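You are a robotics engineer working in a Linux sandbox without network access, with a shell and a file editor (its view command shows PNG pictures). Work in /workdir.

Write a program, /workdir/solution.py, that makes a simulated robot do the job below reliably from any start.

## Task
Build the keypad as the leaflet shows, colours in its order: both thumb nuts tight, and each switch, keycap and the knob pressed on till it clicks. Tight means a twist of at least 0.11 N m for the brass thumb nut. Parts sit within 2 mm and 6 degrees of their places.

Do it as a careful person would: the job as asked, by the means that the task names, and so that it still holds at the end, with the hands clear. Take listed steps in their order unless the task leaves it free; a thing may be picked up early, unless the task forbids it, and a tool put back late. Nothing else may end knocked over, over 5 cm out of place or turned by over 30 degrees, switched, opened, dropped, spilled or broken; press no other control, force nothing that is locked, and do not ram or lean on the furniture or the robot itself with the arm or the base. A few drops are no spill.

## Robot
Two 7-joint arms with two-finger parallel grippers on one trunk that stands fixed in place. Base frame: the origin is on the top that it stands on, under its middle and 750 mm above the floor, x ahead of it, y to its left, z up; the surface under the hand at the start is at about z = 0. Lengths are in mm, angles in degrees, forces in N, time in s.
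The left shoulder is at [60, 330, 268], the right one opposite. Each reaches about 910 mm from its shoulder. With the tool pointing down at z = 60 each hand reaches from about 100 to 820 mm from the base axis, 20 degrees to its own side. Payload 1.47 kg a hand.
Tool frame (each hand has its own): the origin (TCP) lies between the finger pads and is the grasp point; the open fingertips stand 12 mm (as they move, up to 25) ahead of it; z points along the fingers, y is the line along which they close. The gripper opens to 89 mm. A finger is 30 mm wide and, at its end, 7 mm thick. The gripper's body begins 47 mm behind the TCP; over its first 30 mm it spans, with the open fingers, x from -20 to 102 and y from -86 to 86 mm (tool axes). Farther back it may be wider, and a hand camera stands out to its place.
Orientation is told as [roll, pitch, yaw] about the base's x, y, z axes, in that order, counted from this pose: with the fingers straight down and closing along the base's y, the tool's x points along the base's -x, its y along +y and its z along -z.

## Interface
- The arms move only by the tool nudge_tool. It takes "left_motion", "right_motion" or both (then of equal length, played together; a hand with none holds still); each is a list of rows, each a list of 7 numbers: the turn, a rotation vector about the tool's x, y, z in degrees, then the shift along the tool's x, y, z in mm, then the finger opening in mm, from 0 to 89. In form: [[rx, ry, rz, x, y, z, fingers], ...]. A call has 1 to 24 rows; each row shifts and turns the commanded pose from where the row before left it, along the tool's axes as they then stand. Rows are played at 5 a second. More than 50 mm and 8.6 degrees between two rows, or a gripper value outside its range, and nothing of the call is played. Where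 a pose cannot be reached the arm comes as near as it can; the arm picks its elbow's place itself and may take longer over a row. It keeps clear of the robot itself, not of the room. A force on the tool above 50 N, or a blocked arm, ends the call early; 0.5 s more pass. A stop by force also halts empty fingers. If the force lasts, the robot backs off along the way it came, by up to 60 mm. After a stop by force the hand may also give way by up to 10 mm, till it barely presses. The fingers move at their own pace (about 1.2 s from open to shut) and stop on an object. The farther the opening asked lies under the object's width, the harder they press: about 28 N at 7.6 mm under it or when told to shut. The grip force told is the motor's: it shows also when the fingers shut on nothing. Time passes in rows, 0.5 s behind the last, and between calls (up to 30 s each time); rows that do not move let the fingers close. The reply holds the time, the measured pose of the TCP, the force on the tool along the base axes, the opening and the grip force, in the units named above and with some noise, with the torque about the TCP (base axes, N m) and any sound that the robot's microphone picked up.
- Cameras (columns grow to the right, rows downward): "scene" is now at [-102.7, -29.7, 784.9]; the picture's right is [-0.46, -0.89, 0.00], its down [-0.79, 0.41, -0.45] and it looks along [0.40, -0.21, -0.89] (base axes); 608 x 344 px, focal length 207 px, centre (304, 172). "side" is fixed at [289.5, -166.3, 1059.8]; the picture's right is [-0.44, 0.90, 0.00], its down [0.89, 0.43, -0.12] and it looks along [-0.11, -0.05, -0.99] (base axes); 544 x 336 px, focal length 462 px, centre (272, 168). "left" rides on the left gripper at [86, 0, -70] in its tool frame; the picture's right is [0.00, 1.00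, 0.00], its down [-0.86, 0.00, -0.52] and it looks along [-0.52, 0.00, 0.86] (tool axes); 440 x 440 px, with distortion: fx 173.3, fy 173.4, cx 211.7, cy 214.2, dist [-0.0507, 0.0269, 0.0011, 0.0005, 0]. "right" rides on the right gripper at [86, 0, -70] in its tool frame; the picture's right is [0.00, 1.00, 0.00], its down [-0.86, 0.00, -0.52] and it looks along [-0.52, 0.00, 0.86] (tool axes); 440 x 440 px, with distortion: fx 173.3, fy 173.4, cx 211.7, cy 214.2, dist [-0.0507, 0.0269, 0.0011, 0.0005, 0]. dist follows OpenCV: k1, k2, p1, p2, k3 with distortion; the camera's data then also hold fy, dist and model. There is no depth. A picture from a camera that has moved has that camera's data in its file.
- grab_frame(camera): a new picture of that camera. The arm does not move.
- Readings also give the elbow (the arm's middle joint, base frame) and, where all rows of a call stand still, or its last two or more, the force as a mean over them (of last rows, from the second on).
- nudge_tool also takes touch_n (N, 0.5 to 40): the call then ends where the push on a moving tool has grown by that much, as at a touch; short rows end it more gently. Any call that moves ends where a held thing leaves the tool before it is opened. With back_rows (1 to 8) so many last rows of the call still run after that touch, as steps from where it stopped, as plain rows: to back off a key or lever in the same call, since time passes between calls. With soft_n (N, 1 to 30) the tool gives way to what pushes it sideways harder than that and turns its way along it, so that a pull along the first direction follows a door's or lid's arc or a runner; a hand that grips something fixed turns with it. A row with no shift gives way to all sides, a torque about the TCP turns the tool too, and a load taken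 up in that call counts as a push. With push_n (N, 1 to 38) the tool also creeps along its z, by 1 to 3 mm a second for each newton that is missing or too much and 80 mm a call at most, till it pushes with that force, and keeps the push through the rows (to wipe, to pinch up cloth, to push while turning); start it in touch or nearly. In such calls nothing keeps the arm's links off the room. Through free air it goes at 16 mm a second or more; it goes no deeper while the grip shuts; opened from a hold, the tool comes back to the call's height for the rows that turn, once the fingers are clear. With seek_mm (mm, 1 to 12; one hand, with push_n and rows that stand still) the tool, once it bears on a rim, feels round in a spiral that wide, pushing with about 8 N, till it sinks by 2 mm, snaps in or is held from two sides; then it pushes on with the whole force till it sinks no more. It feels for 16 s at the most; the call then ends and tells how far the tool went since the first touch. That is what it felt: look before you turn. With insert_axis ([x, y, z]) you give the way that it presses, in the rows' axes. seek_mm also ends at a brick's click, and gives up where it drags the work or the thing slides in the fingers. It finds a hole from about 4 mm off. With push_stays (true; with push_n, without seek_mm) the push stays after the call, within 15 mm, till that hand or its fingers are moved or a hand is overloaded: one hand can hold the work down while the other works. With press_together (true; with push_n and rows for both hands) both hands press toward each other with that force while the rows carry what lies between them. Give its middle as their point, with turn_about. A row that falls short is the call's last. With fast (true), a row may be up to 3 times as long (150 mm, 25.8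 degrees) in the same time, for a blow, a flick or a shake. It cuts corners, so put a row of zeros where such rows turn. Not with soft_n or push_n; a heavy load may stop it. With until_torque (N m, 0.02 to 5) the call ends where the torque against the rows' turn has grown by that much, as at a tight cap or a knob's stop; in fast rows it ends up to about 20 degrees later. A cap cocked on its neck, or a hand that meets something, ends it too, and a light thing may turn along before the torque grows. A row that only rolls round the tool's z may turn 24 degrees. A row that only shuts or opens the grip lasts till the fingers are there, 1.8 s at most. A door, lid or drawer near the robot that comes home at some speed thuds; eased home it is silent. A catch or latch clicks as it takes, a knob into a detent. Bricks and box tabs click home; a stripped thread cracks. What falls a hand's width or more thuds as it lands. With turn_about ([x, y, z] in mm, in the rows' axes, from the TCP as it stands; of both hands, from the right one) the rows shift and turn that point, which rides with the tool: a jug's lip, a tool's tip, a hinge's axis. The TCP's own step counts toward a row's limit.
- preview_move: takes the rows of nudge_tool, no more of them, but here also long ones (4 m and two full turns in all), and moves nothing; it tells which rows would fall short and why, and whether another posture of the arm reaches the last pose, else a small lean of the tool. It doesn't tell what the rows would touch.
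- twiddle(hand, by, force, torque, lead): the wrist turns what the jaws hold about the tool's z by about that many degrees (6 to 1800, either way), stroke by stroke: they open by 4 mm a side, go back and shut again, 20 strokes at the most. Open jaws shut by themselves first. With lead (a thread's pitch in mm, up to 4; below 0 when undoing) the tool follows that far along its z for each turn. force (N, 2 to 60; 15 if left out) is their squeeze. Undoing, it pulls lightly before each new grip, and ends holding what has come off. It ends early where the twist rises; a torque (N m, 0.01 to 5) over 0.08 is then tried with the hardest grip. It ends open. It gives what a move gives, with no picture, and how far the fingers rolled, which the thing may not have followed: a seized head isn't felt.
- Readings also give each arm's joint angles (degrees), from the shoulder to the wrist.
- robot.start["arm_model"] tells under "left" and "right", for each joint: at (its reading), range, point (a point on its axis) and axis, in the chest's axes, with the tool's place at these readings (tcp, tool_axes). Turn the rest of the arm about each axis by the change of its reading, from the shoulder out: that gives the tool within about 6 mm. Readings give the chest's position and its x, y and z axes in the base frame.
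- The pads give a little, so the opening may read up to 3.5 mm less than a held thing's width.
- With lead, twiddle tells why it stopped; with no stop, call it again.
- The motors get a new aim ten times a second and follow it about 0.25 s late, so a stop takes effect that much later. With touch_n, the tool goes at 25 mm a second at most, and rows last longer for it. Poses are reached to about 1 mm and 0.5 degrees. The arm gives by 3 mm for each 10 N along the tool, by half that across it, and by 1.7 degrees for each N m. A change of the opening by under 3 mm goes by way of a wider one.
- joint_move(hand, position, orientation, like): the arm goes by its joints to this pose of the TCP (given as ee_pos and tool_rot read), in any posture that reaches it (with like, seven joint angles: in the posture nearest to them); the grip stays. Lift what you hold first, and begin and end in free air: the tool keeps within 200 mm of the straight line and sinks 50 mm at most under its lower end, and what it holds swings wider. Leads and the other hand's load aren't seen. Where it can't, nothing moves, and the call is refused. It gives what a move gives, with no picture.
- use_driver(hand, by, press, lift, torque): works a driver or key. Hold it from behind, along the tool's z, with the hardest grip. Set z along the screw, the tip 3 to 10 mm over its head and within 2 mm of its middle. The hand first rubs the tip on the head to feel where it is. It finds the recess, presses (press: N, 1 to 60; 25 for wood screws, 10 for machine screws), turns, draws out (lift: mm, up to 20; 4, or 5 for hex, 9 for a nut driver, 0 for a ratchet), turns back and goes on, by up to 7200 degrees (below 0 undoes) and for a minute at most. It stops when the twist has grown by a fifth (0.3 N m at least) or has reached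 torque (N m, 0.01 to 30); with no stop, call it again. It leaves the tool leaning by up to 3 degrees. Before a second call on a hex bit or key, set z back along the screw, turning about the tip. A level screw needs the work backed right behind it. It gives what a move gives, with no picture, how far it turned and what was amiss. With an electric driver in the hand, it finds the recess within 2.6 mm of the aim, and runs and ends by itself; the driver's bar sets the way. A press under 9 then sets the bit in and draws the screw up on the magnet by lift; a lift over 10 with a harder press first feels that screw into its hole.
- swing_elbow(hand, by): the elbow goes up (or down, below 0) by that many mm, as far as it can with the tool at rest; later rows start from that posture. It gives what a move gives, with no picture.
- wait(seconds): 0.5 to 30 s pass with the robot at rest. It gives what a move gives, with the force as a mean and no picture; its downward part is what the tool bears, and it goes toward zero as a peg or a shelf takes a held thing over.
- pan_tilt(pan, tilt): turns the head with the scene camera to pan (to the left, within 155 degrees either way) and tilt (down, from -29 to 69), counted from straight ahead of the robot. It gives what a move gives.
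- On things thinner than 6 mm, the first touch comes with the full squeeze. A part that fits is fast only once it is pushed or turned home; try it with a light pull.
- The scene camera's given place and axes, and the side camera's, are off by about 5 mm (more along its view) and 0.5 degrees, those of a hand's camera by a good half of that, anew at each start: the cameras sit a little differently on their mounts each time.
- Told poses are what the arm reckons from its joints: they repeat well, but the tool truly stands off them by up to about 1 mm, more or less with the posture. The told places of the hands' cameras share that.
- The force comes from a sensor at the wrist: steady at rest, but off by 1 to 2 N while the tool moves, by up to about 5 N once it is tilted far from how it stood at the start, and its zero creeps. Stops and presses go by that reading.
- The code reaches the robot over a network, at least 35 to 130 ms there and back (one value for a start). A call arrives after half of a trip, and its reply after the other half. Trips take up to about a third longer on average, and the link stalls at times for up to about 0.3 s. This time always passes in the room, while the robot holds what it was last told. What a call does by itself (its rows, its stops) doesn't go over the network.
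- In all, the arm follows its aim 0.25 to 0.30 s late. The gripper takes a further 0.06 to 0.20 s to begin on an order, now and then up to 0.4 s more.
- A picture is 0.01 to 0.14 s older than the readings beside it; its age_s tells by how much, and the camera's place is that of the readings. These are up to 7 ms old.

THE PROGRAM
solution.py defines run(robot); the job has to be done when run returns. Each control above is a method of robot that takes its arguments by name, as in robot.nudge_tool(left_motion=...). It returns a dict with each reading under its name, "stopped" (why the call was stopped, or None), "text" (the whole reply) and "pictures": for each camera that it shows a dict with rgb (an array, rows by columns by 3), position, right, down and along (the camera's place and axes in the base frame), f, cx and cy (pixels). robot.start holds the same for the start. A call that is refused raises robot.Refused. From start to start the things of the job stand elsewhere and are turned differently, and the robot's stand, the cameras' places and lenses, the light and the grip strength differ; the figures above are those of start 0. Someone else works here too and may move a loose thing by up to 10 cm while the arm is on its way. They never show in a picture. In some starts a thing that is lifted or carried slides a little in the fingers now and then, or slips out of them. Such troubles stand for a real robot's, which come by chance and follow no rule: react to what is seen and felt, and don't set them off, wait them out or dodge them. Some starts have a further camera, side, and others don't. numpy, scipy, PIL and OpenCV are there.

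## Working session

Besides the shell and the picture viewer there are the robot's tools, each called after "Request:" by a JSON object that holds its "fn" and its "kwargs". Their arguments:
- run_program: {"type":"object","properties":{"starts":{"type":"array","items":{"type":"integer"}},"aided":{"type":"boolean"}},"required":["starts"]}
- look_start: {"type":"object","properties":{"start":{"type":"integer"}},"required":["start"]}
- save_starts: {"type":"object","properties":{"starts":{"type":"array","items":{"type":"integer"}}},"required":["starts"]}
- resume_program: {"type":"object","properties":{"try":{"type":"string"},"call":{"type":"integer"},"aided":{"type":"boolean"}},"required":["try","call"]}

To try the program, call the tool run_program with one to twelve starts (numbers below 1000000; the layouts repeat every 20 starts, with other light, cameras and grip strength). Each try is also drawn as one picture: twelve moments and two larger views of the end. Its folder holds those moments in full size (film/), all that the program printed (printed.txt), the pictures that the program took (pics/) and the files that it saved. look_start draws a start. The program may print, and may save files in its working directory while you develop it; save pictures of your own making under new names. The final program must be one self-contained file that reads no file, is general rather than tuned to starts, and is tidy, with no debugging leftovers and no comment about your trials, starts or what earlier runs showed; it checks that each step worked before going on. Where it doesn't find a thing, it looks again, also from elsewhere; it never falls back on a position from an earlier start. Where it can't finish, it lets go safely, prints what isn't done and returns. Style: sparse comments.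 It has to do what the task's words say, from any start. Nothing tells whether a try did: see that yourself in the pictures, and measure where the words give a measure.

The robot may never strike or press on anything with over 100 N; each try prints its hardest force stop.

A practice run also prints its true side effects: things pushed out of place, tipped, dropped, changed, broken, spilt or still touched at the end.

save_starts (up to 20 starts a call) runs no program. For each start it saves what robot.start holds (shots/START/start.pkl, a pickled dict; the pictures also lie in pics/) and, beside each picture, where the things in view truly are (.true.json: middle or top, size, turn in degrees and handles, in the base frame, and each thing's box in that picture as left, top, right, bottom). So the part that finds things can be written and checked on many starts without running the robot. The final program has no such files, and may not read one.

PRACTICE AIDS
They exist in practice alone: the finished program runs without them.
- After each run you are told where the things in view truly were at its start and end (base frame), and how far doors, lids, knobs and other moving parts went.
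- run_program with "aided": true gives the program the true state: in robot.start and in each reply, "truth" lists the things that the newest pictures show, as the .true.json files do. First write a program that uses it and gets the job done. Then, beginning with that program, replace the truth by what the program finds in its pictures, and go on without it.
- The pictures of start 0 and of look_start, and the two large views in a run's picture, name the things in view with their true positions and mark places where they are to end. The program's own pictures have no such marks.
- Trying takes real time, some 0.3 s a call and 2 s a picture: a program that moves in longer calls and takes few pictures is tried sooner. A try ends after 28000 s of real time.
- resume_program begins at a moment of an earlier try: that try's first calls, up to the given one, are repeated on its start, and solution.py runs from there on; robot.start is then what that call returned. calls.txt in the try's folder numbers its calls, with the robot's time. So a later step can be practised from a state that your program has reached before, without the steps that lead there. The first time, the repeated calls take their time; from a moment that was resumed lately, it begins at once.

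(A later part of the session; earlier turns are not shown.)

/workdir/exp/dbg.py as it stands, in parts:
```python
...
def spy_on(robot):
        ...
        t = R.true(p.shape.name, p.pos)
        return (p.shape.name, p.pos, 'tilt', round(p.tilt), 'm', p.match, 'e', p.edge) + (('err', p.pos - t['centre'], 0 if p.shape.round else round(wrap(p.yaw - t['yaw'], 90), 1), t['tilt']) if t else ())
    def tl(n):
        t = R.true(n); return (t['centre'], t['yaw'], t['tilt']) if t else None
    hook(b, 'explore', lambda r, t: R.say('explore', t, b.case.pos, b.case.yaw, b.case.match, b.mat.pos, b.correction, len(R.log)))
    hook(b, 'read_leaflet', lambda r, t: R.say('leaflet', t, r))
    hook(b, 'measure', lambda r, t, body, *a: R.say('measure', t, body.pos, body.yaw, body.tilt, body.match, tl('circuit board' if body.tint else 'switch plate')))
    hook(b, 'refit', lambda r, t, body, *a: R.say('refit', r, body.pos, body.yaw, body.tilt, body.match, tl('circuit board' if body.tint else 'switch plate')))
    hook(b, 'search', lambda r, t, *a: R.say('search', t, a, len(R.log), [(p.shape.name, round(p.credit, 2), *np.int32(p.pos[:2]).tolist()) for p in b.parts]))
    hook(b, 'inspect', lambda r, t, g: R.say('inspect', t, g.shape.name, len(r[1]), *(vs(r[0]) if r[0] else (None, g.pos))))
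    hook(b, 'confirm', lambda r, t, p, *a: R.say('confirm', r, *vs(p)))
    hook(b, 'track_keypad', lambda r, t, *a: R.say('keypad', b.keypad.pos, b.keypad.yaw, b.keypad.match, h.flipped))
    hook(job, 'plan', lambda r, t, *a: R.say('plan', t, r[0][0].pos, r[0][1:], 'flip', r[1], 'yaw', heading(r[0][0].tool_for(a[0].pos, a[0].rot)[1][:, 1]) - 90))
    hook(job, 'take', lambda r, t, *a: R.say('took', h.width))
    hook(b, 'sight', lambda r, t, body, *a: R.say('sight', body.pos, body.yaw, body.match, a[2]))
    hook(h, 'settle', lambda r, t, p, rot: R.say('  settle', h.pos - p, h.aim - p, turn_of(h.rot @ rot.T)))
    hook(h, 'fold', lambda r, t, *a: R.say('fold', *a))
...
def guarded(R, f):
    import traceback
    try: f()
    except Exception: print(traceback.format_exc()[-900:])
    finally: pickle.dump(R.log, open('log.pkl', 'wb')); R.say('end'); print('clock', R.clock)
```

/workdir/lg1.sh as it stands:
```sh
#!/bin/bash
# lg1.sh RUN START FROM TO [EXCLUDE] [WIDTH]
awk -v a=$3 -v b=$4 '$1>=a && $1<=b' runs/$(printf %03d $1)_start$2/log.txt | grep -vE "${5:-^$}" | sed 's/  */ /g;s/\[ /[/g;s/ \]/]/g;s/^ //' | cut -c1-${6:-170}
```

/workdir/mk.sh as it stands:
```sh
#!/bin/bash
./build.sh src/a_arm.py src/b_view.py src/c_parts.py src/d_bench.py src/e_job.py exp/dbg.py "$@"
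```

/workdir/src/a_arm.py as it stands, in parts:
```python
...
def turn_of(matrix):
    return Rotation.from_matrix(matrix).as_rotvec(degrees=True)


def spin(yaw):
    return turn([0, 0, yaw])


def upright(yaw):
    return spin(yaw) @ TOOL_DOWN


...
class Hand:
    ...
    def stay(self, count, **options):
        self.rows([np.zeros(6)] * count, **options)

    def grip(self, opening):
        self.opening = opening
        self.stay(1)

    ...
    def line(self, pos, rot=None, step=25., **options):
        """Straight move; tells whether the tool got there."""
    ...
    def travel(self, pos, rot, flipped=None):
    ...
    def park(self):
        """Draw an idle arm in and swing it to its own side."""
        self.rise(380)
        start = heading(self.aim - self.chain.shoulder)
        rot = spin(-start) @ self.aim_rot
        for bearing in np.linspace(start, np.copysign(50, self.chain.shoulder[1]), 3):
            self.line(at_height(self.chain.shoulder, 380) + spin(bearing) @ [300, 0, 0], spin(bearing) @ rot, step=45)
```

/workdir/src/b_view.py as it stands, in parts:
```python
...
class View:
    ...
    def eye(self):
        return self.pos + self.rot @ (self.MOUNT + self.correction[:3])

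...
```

```bash
cd /workdir; sed -i "s/R.say('search', t, a, len(R.log), \[(p.shape.name, round(p.credit, 2), \*np.int32(p.pos\[:2\]).tolist()) for p in b.parts\])/R.say('search', t, *a, len(R.log), ', '.join('%s %.2f %d %d' % (p.shape.name, p.credit, *p.pos[:2]) for p in b.parts))/" exp/dbg.py; grep -h search runs/022_start19/log.txt | sed 's/np.float64//g;s/[(),'"'"']//g' | cut -c1-900; ./lg1.sh 22 19 469 1000 'settle|plan|took|release|search|keypad' 150
```

```text
 219 #169 search 18.36 array[ 251.39833013 -285.04660761    6.        ] 600 40 47 [brass nut 0.87 175 -556 yellow keycap 0.71 191 29 blue switch 0.82 216 -157 purple switch 0.51 227 -563 red keycap 0.83 242 -421 green keycap 0.79 243 42 white keycap 0.24 252 -625 purple keycap 0.82 261 0 yellow switch 0.83 273 -481 white keycap 0.15 280 -625 white keycap 0.8 309 -540 green switch 0.72 309 -490 blue keycap 0.75 309 -440 black knob 0.76 311 -598 white keycap 0.31 311 -625 red switch 0.71 316 -69 brass nut 0.83 319 39 white switch 0.72 325 -114 white keycap 0.07 335 -626 white switch 0.21 344 6]
469 #292 == the green switch
472 #294 inspect 0.6 green switch 1 green switch [309.67 -490.84 13.6] tilt 0 m 0.75 e 0.21 err [0.67 0.16 -0.4] 0.2 0
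477 #297 confirm True green switch [309.54 -490.99 13.6] tilt 0 m 0.76 e 0.21 err [0.54 0.01 -0.4] 0.1 0
483 #301 REFUSED joint_move {'position': [293, -296, 94], 'orientation': [0, 0, -90], 'like': [79, -7, -66, 145, 170, -38, 110]} it found no way there
493 #308 hold err [0.17 -0.88 0.59] 0 None
502 #315 * nudge_tool {'push_n': 6, 'soft_n': 1} [292.7, -226.3, 58.0] [-0.3, 0.6, 7.5] heard: snap
502 #315 push 6 12 [292.7 -226.3 58.] [-0.3 0.6 7.5] 26.02
503 #316 push 1 3 [292.8 -226.3 58.] [0.1 2.3 0.5] 26.02
506 #319 == the red switch
509 #321 inspect 0.4 red switch 1 red switch [316.35 -70.65 13.6] tilt 0 m 0.83 e 0.33 err [0.35 0.35 -0.4] -0.4 0
513 #324 confirm True red switch [316.35 -70.65 13.6] tilt 0 m 0.8 e 0.33 err [0.35 0.35 -0.4] -0.4 0
528 #334 hold err [-0.34 0.2 0.28] 1 None
536 #341 * nudge_tool {'push_n': 6, 'soft_n': 1} [292.8, -248.7, 58.3] [1.0, -0.6, 4.0] heard: snap
536 #341 push 6 12 [292.8 -248.7 58.3] [1. -0.6 4.] 26.32
538 #342 push 1 3 [292.9 -248.9 58.3] [0.8 -1.9 -0.4] 26.38
541 #345 == the yellow switch
543 #347 inspect 0.6 yellow switch 1 yellow switch [273.53 -482.03 13.6] tilt 0 m 0.83 e 0.42 err [0.53 -0.03 -0.4] 0.6 0
551 #352 confirm True yellow switch [273.62 -482.02 13.6] tilt 0 m 0.84 e 0.42 err [0.62 -0.02 -0.4] 0.6 0
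564 #362 hold err [0.27 0.88 -0.61] 0 None
573 #369 * nudge_tool {'push_n': 6, 'soft_n': 1} [292.9, -264.8, 57.8] [0.7, -1.3, 4.1] heard: snap
573 #369 push 6 12 [292.9 -264.8 57.8] [0.7 -1.3 4.1] 25.69
574 #370 push 1 3 [292.9 -264.9 57.8] [1.7 1.7 0.2] 25.7
577 #373 == the blue switch
578 #375 inspect 0.41 blue switch 1 blue switch [216.68 -158.18 13.6] tilt 0 m 0.81 e 0.26 err [0.68 0.82 -0.4] -0.4 0
582 #378 confirm True blue switch [216.78 -158.18 13.6] tilt 0 m 0.78 e 0.26 err [0.78 0.82 -0.4] -0.2 0
587 #382 REFUSED joint_move {'position': [293, -213, 94], 'orientation': [0, 0, 90], 'like': [-46, 6, 77, 140, 170, -39, -52]} it found no way there; 
594 #386 REFUSED joint_move {'position': [293, -213, 94], 'orientation': [0, 0, 90], 'like': [-46, 6, 77, 140, 170, -39, -52]} it found no way there; 
603 #393 hold err [-0.28 0.18 0.38] 1 None
611 #400 * nudge_tool {'push_n': 6, 'soft_n': 1} [293.0, -283.9, 58.5] [0.7, -0.9, 4.4] heard: snap
611 #400 push 6 12 [293. -283.9 58.5] [0.7 -0.9 4.4] 26.09
612 #401 push 1 3 [293. -283.9 58.5] [-0.1 -0.1 0.4] 26.09
615 #404 == the white switch
620 #408 inspect 0.54 white switch 1 white switch [325.74 -115.35 13.6] tilt 0 m 0.89 e 0.45 err [0.74 0.65 -0.4] -0.4 0
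624 #411 confirm True white switch [325.68 -115.42 13.6] tilt 0 m 0.87 e 0.45 err [0.68 0.58 -0.4] -0.7 0
629 #415 REFUSED joint_move {'position': [293, -233, 94], 'orientation': [0, 0, 90], 'like': [118, -6, -91, 141, 170, -39, -55]} it found no way there
635 #420 hold err [-0.18 0.59 0.39] 0 None
644 #427 * nudge_tool {'push_n': 6, 'soft_n': 1} [293.2, -303.1, 58.4] [-2.0, -0.2, 8.9] heard: snap
644 #427 push 6 12 [293.2 -303.1 58.4] [-2. -0.2 8.9] 26.03
645 #428 push 1 3 [293. -303.1 58.5] [0.8 -0.1 -0.2] 26.12
648 #431 == the purple switch
657 #435 inspect 3.4 purple switch 2 purple switch [228.25 -563.99 15.66] tilt 18 m 0.42 e 0.19 err [1.25 0.01 1.66] -0.0 0
664 #438 confirm True purple switch [227.34 -564.25 13.24] tilt 3 m 0.65 e 0.19 err [0.34 -0.25 -0.76] -0.3 0
670 #442 set down
670 #442 REFUSED joint_move {'position': [260, -580, 92], 'orientation': [0, 1, 30], 'like': [-71, 13, 24, 127, 170, -42, -70]} it found no way there;
670 #442 REFUSED joint_move {'position': [244, -572, 101], 'orientation': [-16, 1, 5], 'like': [-41, -1, 3, 142, 157, -31, -24]} it found no way there
698 #452 inspect 0.52 purple switch 1 purple switch [259.79 -579.16 13.6] tilt 0 m 0.79 e 0.19 err [-0.21 -0.16 -0.4] -0.1 0
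702 #455 confirm True purple switch [259.84 -579.25 13.6] tilt 0 m 0.78 e 0.19 err [-0.16 -0.25 -0.4] 0.0 0
708 #459 REFUSED joint_move {'position': [293, -252, 94], 'orientation': [0, 0, 90], 'like': [104, -6, -81, 143, 170, -39, -59]} it found no way there
715 #464 hold err [-0.55 1.08 0.39] 0 None
723 #471 * nudge_tool {'push_n': 6, 'soft_n': 1} [293.5, -322.3, 58.1] [0.7, -0.4, 4.8] heard: snap
723 #471 push 6 12 [293.5 -322.3 58.1] [0.7 -0.4 4.8] 26.2
724 #472 push 1 3 [293.5 -322.3 58.1] [0.7 -0.5 0.9] 26.19
727 #475 == the green keycap
735 #480 inspect 2.94 green keycap 2 green keycap [243.17 41.74 11.31] tilt 0 m 0.79 e 0.29 err [0.17 0.74 -0.69] -0.0 0
741 #483 confirm True green keycap [243.56 41.72 12.] tilt 0 m 0.69 e 0.29 err [0.56 0.72 0.] 0.4 0
748 #488 REFUSED joint_move {'position': [293, -297, 91], 'orientation': [0, 0, -90], 'like': [81, -7, -69, 145, 170, -38, 110]} it found no way there
759 #496 hold err [0.04 -0.48 0.02] 1 None
767 #503 push 4 12 [293.2 -226.5 67.5] [-0.5 0. 4.2] 38.67
768 #504 push 1 3 [293.2 -226.5 67.6] [-0.3 -0.2 1.] 38.77
775 #509 push 4 5 [293.4 -226.7 74.7] [-0.6 -1.2 4.7] None
776 #510 * nudge_tool {'push_n': 12, 'soft_n': 1} [293.2, -226.8, 73.6] [-1.4, -0.2, 11.8] heard: snap
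776 #510 push 12 6 [293.2 -226.8 73.6] [-1.4 -0.2 11.8] None
778 #511 push 1 4 [292.6 -227.5 74.1] [0. -0.4 0.4] None
779 #513 == the red keycap
782 #515 inspect 0.48 red keycap 1 red keycap [242.94 -422.12 12.] tilt 0 m 0.89 e 0.37 err [0.94 -0.12 0.] 0.1 0
790 #521 confirm True red keycap [242.76 -422.13 12.] tilt 0 m 0.81 e 0.37 err [0.76 -0.13 0.] 0.5 0
796 #525 REFUSED joint_move {'position': [293, -176, 91], 'orientation': [0, 0, 90], 'like': [-14, 8, 52, 136, 170, -40, -45]} it found no way there; 
804 #531 hold err [0. 0.96 -0.01] 0 None
812 #538 push 4 12 [293.3 -245.3 67.7] [-0.2 -0.1 4.8] 38.4
814 #539 push 1 3 [292.8 -245.4 67.8] [0.7 -0.3 0.8] 38.5
820 #544 push 4 5 [293.2 -245.1 75.1] [-0.5 -0.6 4.7] None
821 #545 * nudge_tool {'push_n': 12, 'soft_n': 1} [293.4, -245.0, 73.8] [-0.4, -1.3, 11.0] heard: snap
821 #545 push 12 6 [293.4 -245. 73.8] [-0.4 -1.3 11.] None
823 #546 push 1 4 [292.5 -245.9 74.] [0. -0.2 0.6] None
824 #548 == the yellow keycap
827 #550 inspect 0.44 yellow keycap 1 yellow keycap [191.35 28.82 12.] tilt 0 m 0.83 e 0.41 err [0.35 0.82 0.] 0.1 0
832 #553 confirm True yellow keycap [191.52 28.91 12.] tilt 0 m 0.75 e 0.41 err [0.52 0.91 0.] -0.1 0
846 #563 hold err [-0.54 0.73 -0.2] 0 None
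854 #570 push 4 12 [293.1 -264.5 67.8] [-0.2 -0.7 4.1] 38.4
855 #571 push 1 3 [293.1 -264.4 67.9] [-0.1 0. 0.8] 38.5
861 #576 push 4 5 [292.9 -265. 74.9] [-0.6 -0.5 4.4] None
862 #577 * nudge_tool {'push_n': 12, 'soft_n': 1} [293.1, -265.1, 73.6] [-0.9, -0.5, 11.2] heard: snap
862 #577 push 12 6 [293.1 -265.1 73.6] [-0.9 -0.5 11.2] None
864 #578 push 1 4 [292. -266.3 73.9] [0.1 -0.2 0.6] None
866 #580 == the blue keycap
868 #582 inspect 0.34 blue keycap 1 blue keycap [309.69 -441.13 12.] tilt 0 m 0.81 e 0.3 err [0.69 -0.13 0.] 0.6 0
872 #585 confirm True blue keycap [309.72 -441.03 12.] tilt 0 m 0.73 e 0.3 err [0.72 -0.03 0.] 0.4 0
885 #595 hold err [0.17 0.36 1.01] 0 None
890 #598 push 4 12 [293.1 -284.4 68.1] [-0.3 -0.7 5.1] 39.61
892 #599 push 4 8 [293.1 -284.1 68.1] [0.1 -1.1 4.9] 39.61
894 #600 push 4 8 [293. -283.9 68.1] [0.2 -0.6 4.7] 39.61
895 #601 push 1 3 [293.1 -284.6 68.2] [0. 0.6 1.2] 39.72
895 #601 TROUBLE the blue keycap it would not go in
895 #601 RECOVER
896 #602 set down
913 #605 * nudge_tool {'touch_n': 3} [223.6, -265.4, 35.5] [0.2, 0.0, 0.6] stopped in row 5 : touch
918 #610 inspect 0.5 blue keycap 1 blue keycap [220.46 -259.62 12.] tilt 0 m 0.83 e 0.31 err [0.46 0.38 0.] 0.4 0
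924 #615 confirm True blue keycap [220.48 -259.64 12.] tilt 0 m 0.79 e 0.31 err [0.48 0.36 0.] 0.3 0
933 #623 hold err [0.64 -0.89 -0.11] 0 None
941 #630 push 4 12 [293.7 -283.5 67.9] [-0.5 -0.7 4.6] 38.64
943 #631 push 1 3 [292.7 -283.6 68.] [0.8 -0.5 1.1] 38.75
949 #636 push 4 5 [294. -283.3 74.8] [-0.2 -0.8 6.2] None
950 #637 * nudge_tool {'push_n': 12, 'soft_n': 1} [294.6, -283.4, 73.8] [-0.9, 0.4, 11.8] heard: snap
950 #637 push 12 6 [294.6 -283.4 73.8] [-0.9 0.4 11.8] None
952 #638 push 1 4 [293.9 -284.5 73.7] [0.6 -0.5 0.7] None
954 #640 == the white keycap
958 #643 inspect 0.53 white keycap 1 white keycap [309.73 -540.93 12.] tilt 0 m 0.86 e 0.55 err [0.73 -0.93 0.] 0.2 0
963 #646 confirm False white keycap [309.73 -540.93 12.] tilt 0 m 0.73 e 0.55 err [0.73 -0.93 0.] 0.2 0
963 #646 TROUBLE the white keycap it has moved
963 #646 RECOVER
966 #649 inspect 0.44 white keycap 1 white keycap [309.67 -540.91 12.] tilt 0 m 0.84 e 0.57 err [0.67 -0.91 0.] 0.4 0
969 #651 confirm False white keycap [309.67 -540.91 12.] tilt 0 m 0.71 e 0.57 err [0.67 -0.91 0.] 0.4 0
969 #651 TROUBLE the white keycap it has moved
969 #651 RECOVER
972 #654 inspect 0.51 white keycap 1 white keycap [309.46 -540.92 12.] tilt 0 m 0.84 e 0.57 err [0.46 -0.92 0.] -0.1 0
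975 #656 confirm False white keycap [309.42 -540.99 12.] tilt 0 m 0.7 e 0.57 err [0.42 -0.99 0.] 0.5 0
975 #656 TROUBLE the white keycap it has moved
975 #656 RECOVER
976 #657 end
```

```bash
cd /workdir; ./lg1.sh 22 2 20 1500 'settle|took|release|search|keypad|push 1 |hold err|REFUSED|RECOVER|\* nudge_tool ..push' 140 | awk 'NR<22 || /TROUBLE|==|inspect|confirm False|plan|set down/' | head -90;  grep -h search runs/022_start2/log.txt | sed 's/np.float64//g;s/[(),'"'"']//g;s/  */ /g' | cut -c1-700
```

```text
27 #20 explore 2.66 [292.72 -185.39 22.8] -90.18 0.9 [250.64 -184.29 6.] [-0.9 0.43 0.58 -0.37 0.19 0.24] 8
27 #20 == reading the leaflet
34 #24 leaflet 0.15 ('green', 'red', 'yellow', 'blue', 'white', 'purple')
34 #24 == the board
42 #31 measure 0.59 [168.18 46.59 7.89] -96.44 1.04 0.93 ([168.0, 47.0, 16.0], -96.0, 0)
42 #31 plan 0.03 [58.9 -0.01 26.22] (12, 26) flip False yaw -96.43
48 #37 sight [292.79 -185.13 22.91] -90.09 0.91 False
52 #40 refit True [168.11 46.65 8.21] -96.38 0.6 0.97 ([168.0, 47.0, 16.0], -96.0, 0)
60 #46 in hand [-0.31 0.08 -0.3] [0. -0.36 0.09] 0.89 [293.31 -185.03 65.28] ([293.0, -185.0, 73.0], -90.0, 0)
75 #60 measure 0.48 [293.08 -185.71 26.07] -89.9 0.31 0.61 ([293.0, -186.0, 34.0], -90.0, 0)
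75 #60 == the plate
85 #66 measure 0.44 [198.71 -309.77 21.23] -90.07 0.51 0.97 ([199.0, -310.0, 19.0], -90.0, 0)
85 #66 plan 0.56 [45. 0.06 17.28] (42.0, 60) flip True yaw 89.93
95 #68 fold True
101 #74 sight [293.11 -185.46 26.23] -89.85 0.63 True
105 #77 refit True [198.73 -309.84 21.18] -90.08 0.43 0.97 ([199.0, -310.0, 19.0], -90.0, 0)
115 #84 in hand [0.49 -0.45 0.56] [-0. 0.2 -0.33] 0.85 [292.67 -185.86 65.74] ([293.0, -186.0, 63.0], -90.0, 0)
123 #90 * nudge_tool {'touch_n': 3} [293.5, -139.8, 48.2] [-0.2, 0.0, 0.7] stopped in row 9 : touch
130 #98 measure 0.8 [293.21 -185.29 30.65] -90.18 0.14 0.94 ([294.0, -185.0, 28.0], -90.0, 0)
130 #98 == a thumb nut
191 #136 inspect 0.66 brass nut 1 brass nut [249.46 -383.09 11.5] tilt 0 m 0.86 e 0.34 err [-0.54 -0.09 -0.5] 0 0
191 #136 plan 0.62 [0. 0. 23.59] (15.5, np.float64(26.306399999999996)) flip True yaw 60.16
328 #195 == a thumb nut
330 #197 inspect 0.5 brass nut 1 brass nut [265.65 -31.18 11.5] tilt 0 m 0.87 e 0.48 err [-0.35 -0.18 -0.5] 0 0
330 #197 plan 0.41 [0. 0. 23.59] (15.5, np.float64(26.306399999999996)) flip True yaw 12.49
460 #257 == the green switch
462 #259 inspect 0.59 green switch 1 green switch [309.07 -390.41 13.6] tilt 0 m 0.76 e 0.17 err [0.07 -0.41 -0.4] 0.2 0
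462 #259 plan 0.44 [-6. -0. 24.95] (13.5, np.float64(26.0)) flip True yaw -85.84
493 #283 == the red switch
495 #285 inspect 0.4 red switch 1 red switch [308.88 69.47 13.6] tilt 0 m 0.87 e 0.35 err [-0.12 -0.53 -0.4] 0.3 0
495 #285 plan 0.29 [-6. -0. 24.95] (13.5, np.float64(26.0)) flip True yaw -6.66
522 #307 == the yellow switch
526 #310 inspect 0.66 yellow switch 1 yellow switch [258.8 -423.95 13.6] tilt 0 m 0.85 e 0.4 err [-0.2 0.05 -0.4] 0.7 0
526 #310 plan 0.36 [-6. -0. 24.95] (13.5, np.float64(26.0)) flip True yaw -91.33
555 #333 == the blue switch
557 #335 inspect 0.47 blue switch 1 blue switch [234.87 -105.76 13.6] tilt 0 m 0.81 e 0.27 err [-0.13 -0.76 -0.4] -0.3 0
557 #335 plan 0.26 [-6. -0. 24.95] (13.5, np.float64(26.0)) flip True yaw 39.69
566 #341 TROUBLE the blue switch the fingers met something
568 #344 inspect 0.44 blue switch 1 blue switch [234.76 -105.48 13.6] tilt 0 m 0.79 e 0.25 err [-0.24 -0.48 -0.4] 0.2 0
568 #344 plan 0.33 [-6. 0. 24.95] (13.5, np.float64(26.0)) flip True yaw -49.78
575 #349 TROUBLE the blue switch the fingers met something
578 #352 inspect 0.47 blue switch 1 blue switch [235.02 -105.39 13.6] tilt 0 m 0.83 e 0.24 err [0.02 -0.39 -0.4] -0.3 0
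578 #352 plan 0.32 [-6. 0. 24.95] (13.5, np.float64(26.0)) flip True yaw -50.26
584 #357 TROUBLE the blue switch the fingers met something
585 #358 == the white switch
587 #360 inspect 0.73 white switch 1 None [344.59 -140.51 7.47]
593 #363 inspect 0.75 black knob 1 black knob [325.68 -505.48 14.] tilt 0 m 0.82 e 0.1
595 #365 inspect 0.5 white keycap 1 white keycap [308.9 -440.17 12.] tilt 0 m 0.84 e 0.55 err [-0.1 -0.17 0.] 0.5 0
597 #367 inspect 0.62 white keycap 1 None [287.3 -526.72 9.69]
599 #369 inspect 0.65 white keycap 1 None [258.99 -526.75 9.37]
600 #371 inspect 0.9 white keycap 1 None [223.04 -527.71 10.06]
669 #411 inspect 0.65 white switch 1 white switch [110.23 -113.7 7.6] tilt 0 m 0.86 e 1.79 err [0.23 0.3 -0.4] 0.0 0
669 #411 plan 0.42 [-6. 0. 24.95] (13.5, np.float64(26.0)) flip True yaw -238.98
676 #416 TROUBLE the white switch the fingers met something
680 #419 inspect 0.68 white switch 1 white switch [110.38 -113.65 7.6] tilt 0 m 0.89 e 1.61 err [0.38 0.35 -0.4] 0.3 0
680 #419 plan 0.41 [-6. -0. 24.95] (13.5, np.float64(26.0)) flip True yaw 31.25
686 #424 TROUBLE the white switch the fingers met something
689 #427 inspect 0.61 white switch 1 white switch [110.15 -113.68 7.6] tilt 0 m 0.9 e 1.69 err [0.15 0.32 -0.4] 0.4 0
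689 #427 plan 0.45 [-6. -0. 24.95] (13.5, np.float64(26.0)) flip True yaw 31.4
696 #432 TROUBLE the white switch the fingers met something
696 #433 == the purple switch
700 #435 inspect 0.61 purple switch 1 purple switch [231.09 -455.27 13.6] tilt 0 m 0.8 e 0.15 err [0.09 -0.27 -0.4] -0.6 0
700 #435 plan 0.38 [6. 0. 24.95] (13.5, np.float64(26.0)) flip True yaw -72.59
728 #458 == the green keycap
732 #461 inspect 0.72 green keycap 1 green keycap [320.14 138.07 12.] tilt 0 m 0.78 e 0.22 err [0.14 0.07 0.] 0.5 0
732 #461 plan 0.46 [6. -0. 23.1] (17.6, np.int64(29)) flip True yaw -22.51
763 #487 == the red keycap
766 #489 inspect 0.44 red keycap 1 red keycap [258.84 -340.41 12.] tilt 0 m 0.88 e 0.33 err [-0.16 -0.41 0.] -0.0 0
766 #489 plan 0.34 [6. -0. 23.1] (17.6, np.int64(29)) flip True yaw 6.96
804 #520 == the yellow keycap
807 #522 inspect 0.78 yellow keycap 1 yellow keycap [188.41 -176.24 12.] tilt 0 m 0.83 e 0.48 err [0.41 -0.24 0.] -0.3 0
807 #522 plan 0.47 [6. -0. 23.1] (17.6, np.int64(29)) flip True yaw 18.72
847 #553 == the blue keycap
849 #555 inspect 0.48 blue keycap 1 blue keycap [309.35 -340.35 12.] tilt 0 m 0.83 e 0.32 err [0.35 -0.35 0.] 0.6 0
849 #555 plan 0.11 [-6. -0. 23.1] (17.6, np.int64(29)) flip True yaw 3.62
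894 #592 TROUBLE the blue keycap it did not click
897 #595 inspect 0.42 blue switch 1 blue switch [235.12 -105.83 13.6] tilt 0 m 0.79 e 0.25 err [0.12 -0.83 -0.4] 0.1 0
972 #641 inspect 0.53 blue switch 1 blue switch [234.83 -105.88 13.6] tilt 0 m 0.74 e 0.26 err [-0.17 -0.88 -0.4] -0.7 0
1041 #682 inspect 0.76 blue switch 1 blue switch [234.89 -105.6 13.6] tilt 0 m 0.72 e 0.24 err [-0.11 -0.6 -0.4] -0.0 0
1109 #723 inspect 0.75 blue switch 1 blue switch [234.89 -105.69 13.6] tilt 0 m 0.78 e 0.26 err [-0.11 -0.69 -0.4] -0.8 0
1156 #762 TROUBLE the blue keycap the blue keycap is not to be seen
1181 #764 inspect 0.64 blue switch 1 blue switch [234.99 -105.75 13.6] tilt 0 m 0.77 e 0.27 err [-0.01 -0.75 -0.4] -1.0 0
1254 #805 inspect 0.68 blue switch 1 blue switch [234.99 -105.74 13.6] tilt 0 m 0.79 e 0.26 err [-0.01 -0.74 -0.4] -0.0 0
1318 #846 inspect 0.36 blue switch 1 blue switch [235.22 -105.71 13.6] tilt 0 m 0.76 e 0.25 err [0.22 -0.71 -0.4] 0.1 0
1379 #887 inspect 0.4 blue switch 1 blue switch [235.23 -105.71 13.6] tilt 0 m 0.8 e 0.28 err [0.23 -0.71 -0.4] 0.0 0
1425 #926 TROUBLE the blue keycap the blue keycap is not to be seen
 169 #134 search 22.53 array[ 250.64062989 -184.2903853 6. ] 600 40 44 [yellow keycap 0.73 187 -175 white keycap 0.06 223 -527 purple switch 0.59 230 -454 blue switch 0.71 234 -104 brass nut 0.85 249 -383 white keycap 0.07 258 -526 yellow switch 0.79 258 -423 red keycap 0.84 258 -340 brass nut 0.83 265 -31 purple keycap 0.58 282 132 white keycap 0.11 287 -526 red switch 0.81 308 69 green switch 0.71 308 -390 blue keycap 0.79 308 -340 white keycap 0.47 308 -440 green keycap 0.61 320 137 black knob 0.68 325 -505 white switch 0.05 344 -140]
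 642 #409 search 27.56 array[ 250.64062989 -184.2903853 6. ] 600 130 95 [white keycap 0.08 62 0 white switch 0.05 67 282 white switch 0.9 110 -113 yellow keycap 0.72 188 -176 purple switch 0.65 230 -455 blue switch 0.73 235 -105 white switch 0.1 250 -524 red keycap 0.82 258 -340 purple keycap 0.74 282 132 white switch 0.11 283 -524 blue keycap 0.74 308 -340 white keycap 0.63 308 -440 green keycap 0.56 320 137 black knob 0.72 325 -505 white keycap 0.09 326 162 white switch 0.08 337 -178 white keycap 0.06 352 -146]
 949 #639 search 23.24 array[ 250.64062989 -184.2903853 6. ] 600 130 141 [white switch 0.05 67 282 white keycap 0.07 58 14 white keycap 0.11 62 2 white switch 0.89 109 -113 white switch 0.06 214 -628 blue switch 0.78 235 -105 purple keycap 0.66 282 132 white keycap 0.47 308 -440 black knob 0.73 326 -505]
1018 #680 search 23.6 array[ 250.64062989 -184.2903853 6. ] 600 130 161 [white switch 0.05 67 282 white keycap 0.1 61 4 white switch 0.08 70 276 white switch 0.89 109 -114 blue switch 0.71 235 -105 white switch 0.11 249 -524 purple keycap 0.64 281 132 white switch 0.11 291 -524 white keycap 0.46 308 -440 black knob 0.72 326 -505]
1086 #721 search 23.92 array[ 250.64062989 -184.2903853 6. ] 600 130 181 [white switch 0.05 67 282 white switch 0.08 70 276 white keycap 0.09 61 2 white switch 0.06 74 -405 white switch 0.89 109 -113 white switch 0.05 203 -352 blue switch 0.71 235 -105 white switch 0.11 250 -524 purple keycap 0.66 282 132 white switch 0.1 290 -524 white keycap 0.49 308 -440 black knob 0.74 326 -505 black knob 0.07 357 -252]
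1156 #762 search 25.0 array[ 250.64062989 -184.2903853 6. ] 600 130 201 [white switch 0.05 67 282 white switch 0.08 70 276 white keycap 0.11 55 20 white keycap 0.11 62 1 white switch 0.88 110 -113 yellow switch 0.09 197 -97 blue switch 0.76 235 -105 white switch 0.09 249 -524 purple keycap 0.65 281 132 white switch 0.13 278 -524 white keycap 0.4 308 -440 black knob 0.73 325 -505]
1229 #803 search 27.4 array[ 250.64062989 -184.2903853 6. ] 600 130 221 [white switch 0.05 67 282 white switch 0.08 70 276 white keycap 0.06 51 27 white keycap 0.1 61 2 white switch 0.89 109 -113 white switch 0.06 203 -352 blue switch 0.76 235 -105 white keycap 0.15 256 -522 purple keycap 0.67 282 132 white keycap 0.09 289 -522 white keycap 0.4 308 -440 black knob 0.71 326 -505 white keycap 0.06 346 62]
1299 #844 search 20.35 array[ 250.64062989 -184.2903853 6. ] 600 130 241 [white switch 0.05 67 282 white switch 0.08 70 276 white keycap 0.1 61 3 white keycap 0.06 77 276 white switch 0.91 109 -113 blue switch 0.71 234 -105 white switch 0.1 255 -524 purple keycap 0.74 282 132 white switch 0.1 278 -524 white keycap 0.58 308 -440 black knob 0.05 322 214 black knob 0.75 325 -505]
1364 #885 search 14.85 array[ 250.64062989 -184.2903853 6. ] 600 130 261 [white switch 0.05 67 282 white switch 0.08 70 276 white keycap 0.06 77 276 white keycap 0.1 61 4 white switch 0.87 110 -113 white switch 0.06 203 -352 white switch 0.08 213 -629 blue switch 0.79 235 -105 purple keycap 0.66 282 132 white keycap 0.11 280 -522 white keycap 0.36 308 -440 black knob 0.71 325 -505 white switch 0.08 344 79 white switch 0.1 344 76]
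1425 #926 search 16.17 array[ 250.64062989 -184.2903853 6. ] 600 130 281 [white switch 0.05 67 282 white switch 0.08 70 276 white keycap 0.06 77 276 white keycap 0.06 62 2 white switch 0.9 110 -113 white switch 0.06 203 -352 blue switch 0.76 235 -105 white switch 0.08 250 -524 purple keycap 0.66 282 132 white keycap 0.44 308 -440 black knob 0.76 326 -505 black knob 0.06 350 -339 white keycap 0.06 354 -175]
```

```bash
cd /workdir; ./lg1.sh 22 2 556 585 'plan|RECOV' 140; ./lg1.sh 22 2 669 697 'plan|RECOV|inspect' 140; ./lg1.sh 22 2 866 897 'settle|keypad' 130; echo; ./lg1.sh 22 2 462 480 'REFUS' 140|head -5
```

```text
557 #335 inspect 0.47 blue switch 1 blue switch [234.87 -105.76 13.6] tilt 0 m 0.81 e 0.27 err [-0.13 -0.76 -0.4] -0.3 0
562 #338 confirm True blue switch [234.88 -105.71 13.6] tilt 0 m 0.76 e 0.27 err [-0.12 -0.71 -0.4] -0.5 0
565 #340 * nudge_tool {'touch_n': 4} [230.4, -109.2, 41.0] [0.0, -0.5, 1.2] stopped in row 5 : touch
566 #341 TROUBLE the blue switch the fingers met something
568 #344 inspect 0.44 blue switch 1 blue switch [234.76 -105.48 13.6] tilt 0 m 0.79 e 0.25 err [-0.24 -0.48 -0.4] 0.2 0
571 #346 confirm True blue switch [234.77 -105.47 13.6] tilt 0 m 0.78 e 0.25 err [-0.23 -0.47 -0.4] -0.1 0
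574 #348 * nudge_tool {'touch_n': 4} [231.1, -100.7, 41.0] [-0.2, 0.0, 1.0] stopped in row 5 : touch
575 #349 TROUBLE the blue switch the fingers met something
578 #352 inspect 0.47 blue switch 1 blue switch [235.02 -105.39 13.6] tilt 0 m 0.83 e 0.24 err [0.02 -0.39 -0.4] -0.3 0
580 #354 confirm True blue switch [235.09 -105.4 13.6] tilt 0 m 0.79 e 0.24 err [0.09 -0.4 -0.4] -0.0 0
583 #356 * nudge_tool {'touch_n': 4} [231.5, -100.7, 40.9] [-0.2, -0.4, 1.1] stopped in row 5 : touch
584 #357 TROUBLE the blue switch the fingers met something
585 #358 == the white switch
672 #413 confirm True white switch [110.19 -113.58 7.6] tilt 0 m 0.83 e 1.79 err [0.19 0.42 -0.4] 0.1 0
676 #416 TROUBLE the white switch the fingers met something
682 #421 confirm True white switch [110.38 -113.65 7.6] tilt 0 m 0.86 e 1.61 err [0.38 0.35 -0.4] 0.3 0
686 #424 TROUBLE the white switch the fingers met something
692 #429 confirm True white switch [110.15 -113.68 7.6] tilt 0 m 0.88 e 1.69 err [0.15 0.32 -0.4] 0.4 0
696 #432 TROUBLE the white switch the fingers met something
696 #433 == the purple switch
872 #574 push 4 12 [293.2 -183.7 59.7] [-1. -1. 6.6] 30.59
874 #575 push 1 3 [292.9 -184. 59.7] [-0.4 -0.5 0.4] 30.59
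874 #575 release [292.9 -184. 59.7] [-0.4 -0.5 0.4] [292.96 -178.07 36.59] 0.14
879 #580 push 4 5 [293.6 -183.4 71.5] [-0.2 -0.3 0.2] None
881 #581 push 12 6 [294.1 -183.5 66.5] [-0.4 -1.8 12.9] None
882 #582 push 1 4 [292.1 -184.1 66.9] [-0.4 -0.6 0.8] None
886 #586 push 4 5 [294.1 -183.5 71.2] [0.1 0.4 0.] None
888 #587 push 16 6 [294.2 -183.6 66.5] [0.2 -1.1 15.6] None
890 #588 push 1 4 [292.7 -184.6 66.8] [-0.5 -0.6 0.] None
894 #592 TROUBLE the blue keycap it did not click
894 #592 RECOVER
897 #595 inspect 0.42 blue switch 1 blue switch [235.12 -105.83 13.6] tilt 0 m 0.79 e 0.25 err [0.12 -0.83 -0.4] 0.1 0

462 #259 inspect 0.59 green switch 1 green switch [309.07 -390.41 13.6] tilt 0 m 0.76 e 0.17 err [0.07 -0.41 -0.4] 0.2 0
462 #259 plan 0.44 [-6. -0. 24.95] (13.5, np.float64(26.0)) flip True yaw -85.84
470 #264 confirm True green switch [309.01 -390.42 13.6] tilt 0 m 0.69 e 0.17 err [0.01 -0.42 -0.4] 0.0 0
476 #268 took 13.6
480 #272 keypad [293.16 -186.78 30.6] -90.38 0.95 True
```

```bash
cd /workdir; ./lg1.sh 22 16 40 520 'search|REFUSED|RECOVER' 135 | head -75
```

```text
43 #28 leaflet 0.18 ('green', 'red', 'yellow', 'blue', 'white', 'purple')
43 #28 == the board
50 #35 measure 0.53 [161.26 25.82 6.91] -88.68 15.41 0.88 ([159.0, 26.0, 15.0], 91.0, 12)
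50 #35 plan 0.23 [58.9 -0.1 26.21] (12, 26) flip False yaw -268.64
56 #41 sight [293.1 -185.24 22.58] -89.99 0.89 False
68 #48 refit True [161.3 25.65 6.92] 91.35 13.72 0.91 ([159.0, 26.0, 15.0], 91.0, 12)
74 #52 took 11.5
88 #60 in hand [-0.46 -0.26 -0.72] [-0. -0.2 -0.04] 0.96 [292.82 -184.93 64.34] ([293.0, -185.0, 73.0], -90.0, 4)
92 #65 settle [-0.1 -0.9 -0.35] [-0.3 -0.57 0.16] [0.2 0.03 -0.05]
94 #66 * nudge_tool {'touch_n': 3} [293.8, -244.3, 66.8] [-0.9, 0.7, -0.5] stopped in row 4 : touch
98 #72 settle [0.6 0. 0.75] [1.05 0.07 -0.4] [0.1 0.03 0.05]
100 #73 * nudge_tool {'touch_n': 3} [293.8, -243.5, 66.9] [-0.9, -0.1, -0.6] stopped in row 4 : touch
104 #79 settle [0.6 -0.3 0.45] [0.42 0.63 -0.] [-0. 0.03 -0.05]
107 #80 release [293.8 -244.4 53.6] [-1. -0.6 1.] [293.43 -185.44 27.05] 0.2
113 #88 measure 0.46 [293.36 -185.44 25.33] -89.96 0.4 0.56 ([294.0, -186.0, 34.0], -90.0, 0)
113 #88 == the plate
122 #94 measure 0.49 [198.77 -309.93 20.78] -90.0 0.09 0.99 ([199.0, -310.0, 19.0], -90.0, 0)
122 #94 plan 0.99 [20. 0. 17.27] (42.0, 52) flip True yaw 90.0
134 #96 fold True
139 #102 sight [293.35 -185.43 26.62] -89.96 0.56 True
142 #105 refit True [198.8 -309.93 20.89] -90.01 0.1 0.99 ([199.0, -310.0, 19.0], -90.0, 0)
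145 #108 TROUBLE the plate the fingers met something
165 #123 measure 0.66 [198.92 -309.7 21.08] -89.95 0.17 1.0 ([199.0, -310.0, 19.0], -90.0, 0)
165 #123 plan 0.59 [-70. 0.01 17.27] (42.0, 52) flip True yaw -269.95
173 #129 sight [293.31 -185.79 26.7] -89.99 0.67 True
175 #131 refit True [199.04 -309.72 21.11] -89.92 0.4 0.98 ([199.0, -310.0, 19.0], -90.0, 0)
181 #135 took 42.0
184 #138 in hand [-0.77 0.16 -4.25] [0. -2.2 -0.04] 0.71 [293.45 -185.46 61.14] ([293.0, -187.0, 63.0], -90.0, 0)
188 #143 settle [0.07 0.28 -0.26] [-0.53 0.31 0.1] [0.4 0.1 -0.25]
190 #144 * nudge_tool {'touch_n': 3} [293.1, -257.7, 66.6] [-0.2, -0.5, -0.1] stopped in row 4 : touch
194 #150 settle [-0.13 0.18 0.24] [0.43 -0.65 -0.3] [-0.2 0.1 -0.25]
196 #151 * nudge_tool {'touch_n': 3} [294.0, -255.6, 65.3] [-0.4, 1.2, -1.7] stopped in row 4 : touch
200 #157 settle [0.57 0.38 1.04] [1.07 1.03 -0.06] [-0.1 -0.4 0.33]
202 #158 * nudge_tool {'touch_n': 3} [293.7, -258.1, 66.5] [-0.1, -0.5, -0.2] stopped in row 4 : touch
206 #164 settle [-0.23 0.38 0.24] [-0.13 -0.09 0.26] [-0. 0.2 -0.15]
208 #165 * nudge_tool {'touch_n': 3} [292.4, -257.3, 66.5] [-0.2, -0.2, 0.2] stopped in row 4 : touch
212 #171 settle [0.27 -0.72 0.24] [0.59 -0.56 -0.06] [-0.1 -0.2 -0.16]
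213 #172 * nudge_tool {'touch_n': 3} [294.1, -258.0, 66.4] [-0.2, -0.4, 0.3] stopped in row 4 : touch
218 #178 settle [-0.73 -1.22 -0.46] [-0.45 -1.21 -0.14] [-0.1 0.3 -0.15]
219 #179 * nudge_tool {'touch_n': 3} [292.0, -257.8, 66.3] [0.0, -0.3, 0.3] stopped in row 3 : touch
224 #185 settle [-0.23 0.68 0.04] [-0.53 -0.48 -0.3] [-0.3 -0.3 0.43]
225 #186 * nudge_tool {'touch_n': 3} [293.7, -255.9, 65.1] [0.1, 1.2, -1.3] stopped in row 4 : touch
230 #192 settle [0.57 -0.62 -0.16] [0.59 -0.09 -0.86] [-0.2 0.2 0.35]
231 #193 * nudge_tool {'touch_n': 3} [292.8, -258.6, 66.1] [0.0, -0.3, 0.1] stopped in row 3 : touch
236 #199 settle [-0.23 -0.42 -0.26] [0.03 -0.16 -0.62] [-0.2 0.1 -0.25]
237 #200 * nudge_tool {'touch_n': 3} [293.7, -258.6, 66.3] [-0.1, -0.3, 0.2] stopped in row 3 : touch
242 #206 settle [0.07 0.08 -0.16] [-0.13 -0.89 0.02] [0.2 0.2 -0.25]
244 #207 * nudge_tool {'touch_n': 3} [292.8, -255.4, 56.4] [-0.3, 1.3, -1.1] stopped in row 8 : touch
248 #213 settle [-0.44 0.38 -0.66] [-0.29 0.79 -1.02] [0.1 -0. 0.24]
250 #214 * nudge_tool {'touch_n': 3} [292.9, -259.1, 66.2] [-0.1, -0.6, 0.4] stopped in row 3 : touch
254 #220 settle [-0.03 0.08 -0.36] [-0.85 -0.41 -0.46] [0.2 -0.2 0.04]
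256 #221 * nudge_tool {'touch_n': 3} [291.6, -256.8, 66.2] [0.0, -0.1, -0.2] stopped in row 3 : touch
260 #227 settle [-0.13 -0.32 -0.06] [0.11 0.16 -0.38] [0.2 0.1 -0.05]
262 #228 * nudge_tool {'touch_n': 3} [294.2, -258.1, 66.3] [0.1, -0.5, 0.5] stopped in row 3 : touch
266 #234 settle [-0.23 -0.82 -0.36] [-0.37 -0.89 -0.06] [-0.1 -0.1 -0.26]
268 #235 * nudge_tool {'touch_n': 3} [292.1, -257.0, 66.0] [-0.2, -0.5, 0.1] stopped in row 4 : touch
272 #241 settle [-0.73 -0.32 0.34] [-0.61 -0.8 -0.06] [0.3 -0.1 -0.26]
274 #242 * nudge_tool {'touch_n': 3} [293.0, -256.3, 65.9] [-0.4, 0.0, -1.0] stopped in row 4 : touch
278 #248 settle [-0.44 -0.02 0.44] [-0.77 -0.57 0.18] [0.1 -0.1 -0.16]
279 #249 * nudge_tool {'touch_n': 3} [292.1, -258.9, 66.2] [-0.3, -0.2, 0.5] stopped in row 4 : touch
284 #255 settle [-0.24 -0.22 -0.16] [-0.13 -0.16 0.26] [-0.3 -0.1 -0.26]
285 #256 * nudge_tool {'touch_n': 3} [293.6, -259.2, 65.8] [0.0, -0.4, 0.1] stopped in row 4 : touch
290 #262 settle [0.37 0.08 0.14] [0.03 -1.13 -0.3] [0.3 -0. 0.24]
291 #263 * nudge_tool {'touch_n': 3} [292.4, -257.4, 66.0] [-0.2, -0.4, -0.1] stopped in row 4 : touch
296 #269 settle [0.67 0.48 0.64] [0.35 0.4 -0.06] [-0. -0. -0.26]
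297 #270 * nudge_tool {'touch_n': 3} [294.9, -256.2, 66.2] [0.0, -0.3, -0.1] stopped in row 4 : touch
302 #276 settle [-0.93 0.58 0.74] [-0.29 -0.09 0.26] [-0. -0.2 -0.26]
303 #277 * nudge_tool {'touch_n': 3} [291.3, -257.7, 65.7] [0.1, -0.5, 0.3] stopped in row 4 : touch
308 #283 settle [0.37 0.18 -1.06] [-0.05 0.08 -0.78] [0.1 0.2 0.35]
309 #284 * nudge_tool {'touch_n': 3} [294.6, -257.8, 66.1] [0.1, -0.5, 0.2] stopped in row 3 : touch
314 #290 settle [-0.53 -0.02 0.34] [-0.21 -0.01 0.26] [0.3 0.2 0.35]
315 #291 * nudge_tool {'touch_n': 3} [292.5, -255.9, 65.6] [0.0, -0.1, -0.6] stopped in row 4 : touch
320 #297 settle [-0.53 0.38 -0.16] [1.23 -0.08 0.18] [0.2 -0.2 -0.06]
321 #298 * nudge_tool {'touch_n': 3} [294.7, -255.4, 66.0] [-0.1, -0.1, 0.3] stopped in row 4 : touch
326 #304 settle [-0.74 0.08 -0.06] [-0.05 0.07 -0.06] [0.2 0.3 0.26]
```

```bash
cd /workdir
cat > exp/r3.py <<'E'

def run(robot):
    R, job = spy_on(robot); h = job.hand; h.wall = np.array([345., -150, 0]); out = {'fine': [], 'map': []}
    def go():
        Hand(R, 'left').park()
        for flipped in (False, True):
            p0, r0 = np.array([293., -345, 100]), upright(-90)
            h.travel(p0, r0, flipped)
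            def rec(tag): out['fine'].append((flipped, tag, h.aim - p0, h.pos - p0, turn_of(h.rot @ r0.T), h.joints))
            for i in range(5): h.stay(1); rec('stay')
            for ax in (0, 1):
                for d in [.25] * 8 + [-.25] * 8: h.line(h.aim + d * np.eye(3)[ax]); rec('step%d' % ax)
            for d in [.1] * 6 + [-.1] * 6: h.line(h.aim, spin(d) @ h.aim_rot); rec('yaw')
            for dx in (0, 0, 0, .3, .6, .9, 0):
                h.line(p0 + [dx, 0, 6], r0); h.line(p0 + [dx, 0, 0], r0, step=2); rec('down')
                h.line(p0 + [dx, 0, -3], r0, step=1); rec('down more')
            if not flipped: p1 = np.array([300., -150, 90])
            else: p1 = np.array([250., -250, 90])
            for yaw in range(0, 360, 45):
                for y0, ys in ((-440, (-450, -410, -370, -330)), (-200, (-290, -250, -200, -150, -110)), (0, (-60, 0, 60, 120, 170))):
                    if not flipped and y0 < -100: continue
                    try: h.travel([250, y0, 130], upright(yaw), flipped)
                    except Trouble: continue
                    for y in ys:
                        rows, at = [], h.aim
                        for to in [[250, y, 90], [250, y, 40]] + [[x, y, 40] for x in range(240, 59, -10)]:
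                            rows.append([0, 0, 0, *map(float, (to - at) @ h.aim_rot), 26.]); at = np.array(to, float)
                        out['map'].append((flipped, yaw, y, R.preview_move(right_motion=rows)['text']))
    h.grip(26)
    guarded(R, go); pickle.dump(out, open('out.pkl', 'wb'))
E
./mk.sh exp/r3.py; python3 -c "import solution"
```

```text
(no output)
```

Request:
{"fn": "run_program", "kwargs": {"starts": [0], "aided": true}}

```text
start 0: the program ran to its end; ended at 272 s after 334 calls; force stops 0; side effects: none; picture: runs/023_start0/film.png
truly, at the start (base frame, mm): circuit board middle [199.0, -160.0, 26.0], turned -90.0 degrees; switch plate middle [199.0, -410.0, 19.0], turned -90.0 degrees; brass thumb nut middle [175.0, 0.0, 12.0], turned -63.0 degrees; brass thumb nut middle [201.0, -565.0, 12.0], turned -90.0 degrees; green key switch middle [309.0, -490.0, 14.0], turned -86.0 degrees; green keycap middle [276.0, -83.0, 12.0], turned 24.0 degrees; red key switch middle [242.0, -92.0, 14.0], turned 170.0 degrees; red keycap middle [248.0, -432.0, 12.0], turned 23.0 degrees; yellow key switch middle [259.0, -490.0, 14.0], turned -81.0 degrees; yellow keycap middle [262.0, 36.0, 12.0], turned 127.0 degrees; blue key switch middle [310.0, -120.0, 14.0], turned 56.0 degrees; blue keycap middle [319.0, -421.0, 12.0], turned 42.0 degrees; white key switch middle [306.0, 12.0, 14.0], turned -25.0 degrees; white keycap middle [309.0, -540.0, 12.0], turned -96.0 degrees; purple key switch middle [259.0, -540.0, 14.0], turned -100.0 degrees; purple keycap middle [217.0, -28.0, 12.0], turned -18.0 degrees
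truly, at the end (base frame, mm): circuit board middle [199.0, -160.0, 26.0], turned -90.0 degrees; switch plate middle [199.0, -410.0, 19.0], turned -90.0 degrees; brass thumb nut middle [175.0, 0.0, 12.0], turned -63.0 degrees; brass thumb nut middle [201.0, -565.0, 12.0], turned -90.0 degrees; green key switch middle [309.0, -490.0, 14.0], turned -86.0 degrees; green keycap middle [276.0, -83.0, 12.0], turned 24.0 degrees; red key switch middle [242.0, -92.0, 14.0], turned 170.0 degrees; red keycap middle [248.0, -432.0, 12.0], turned 23.0 degrees; yellow key switch middle [259.0, -490.0, 14.0], turned -81.0 degrees; yellow keycap middle [262.0, 36.0, 12.0], turned 127.0 degrees; blue key switch middle [310.0, -120.0, 14.0], turned 56.0 degrees; blue keycap middle [319.0, -421.0, 12.0], turned 42.0 degrees; white key switch middle [306.0, 12.0, 14.0], turned -25.0 degrees; white keycap middle [309.0, -540.0, 12.0], turned -96.0 degrees; purple key switch middle [259.0, -540.0, 14.0], turned -100.0 degrees; purple keycap middle [217.0, -28.0, 12.0], turned -18.0 degrees
clock 271.3
```

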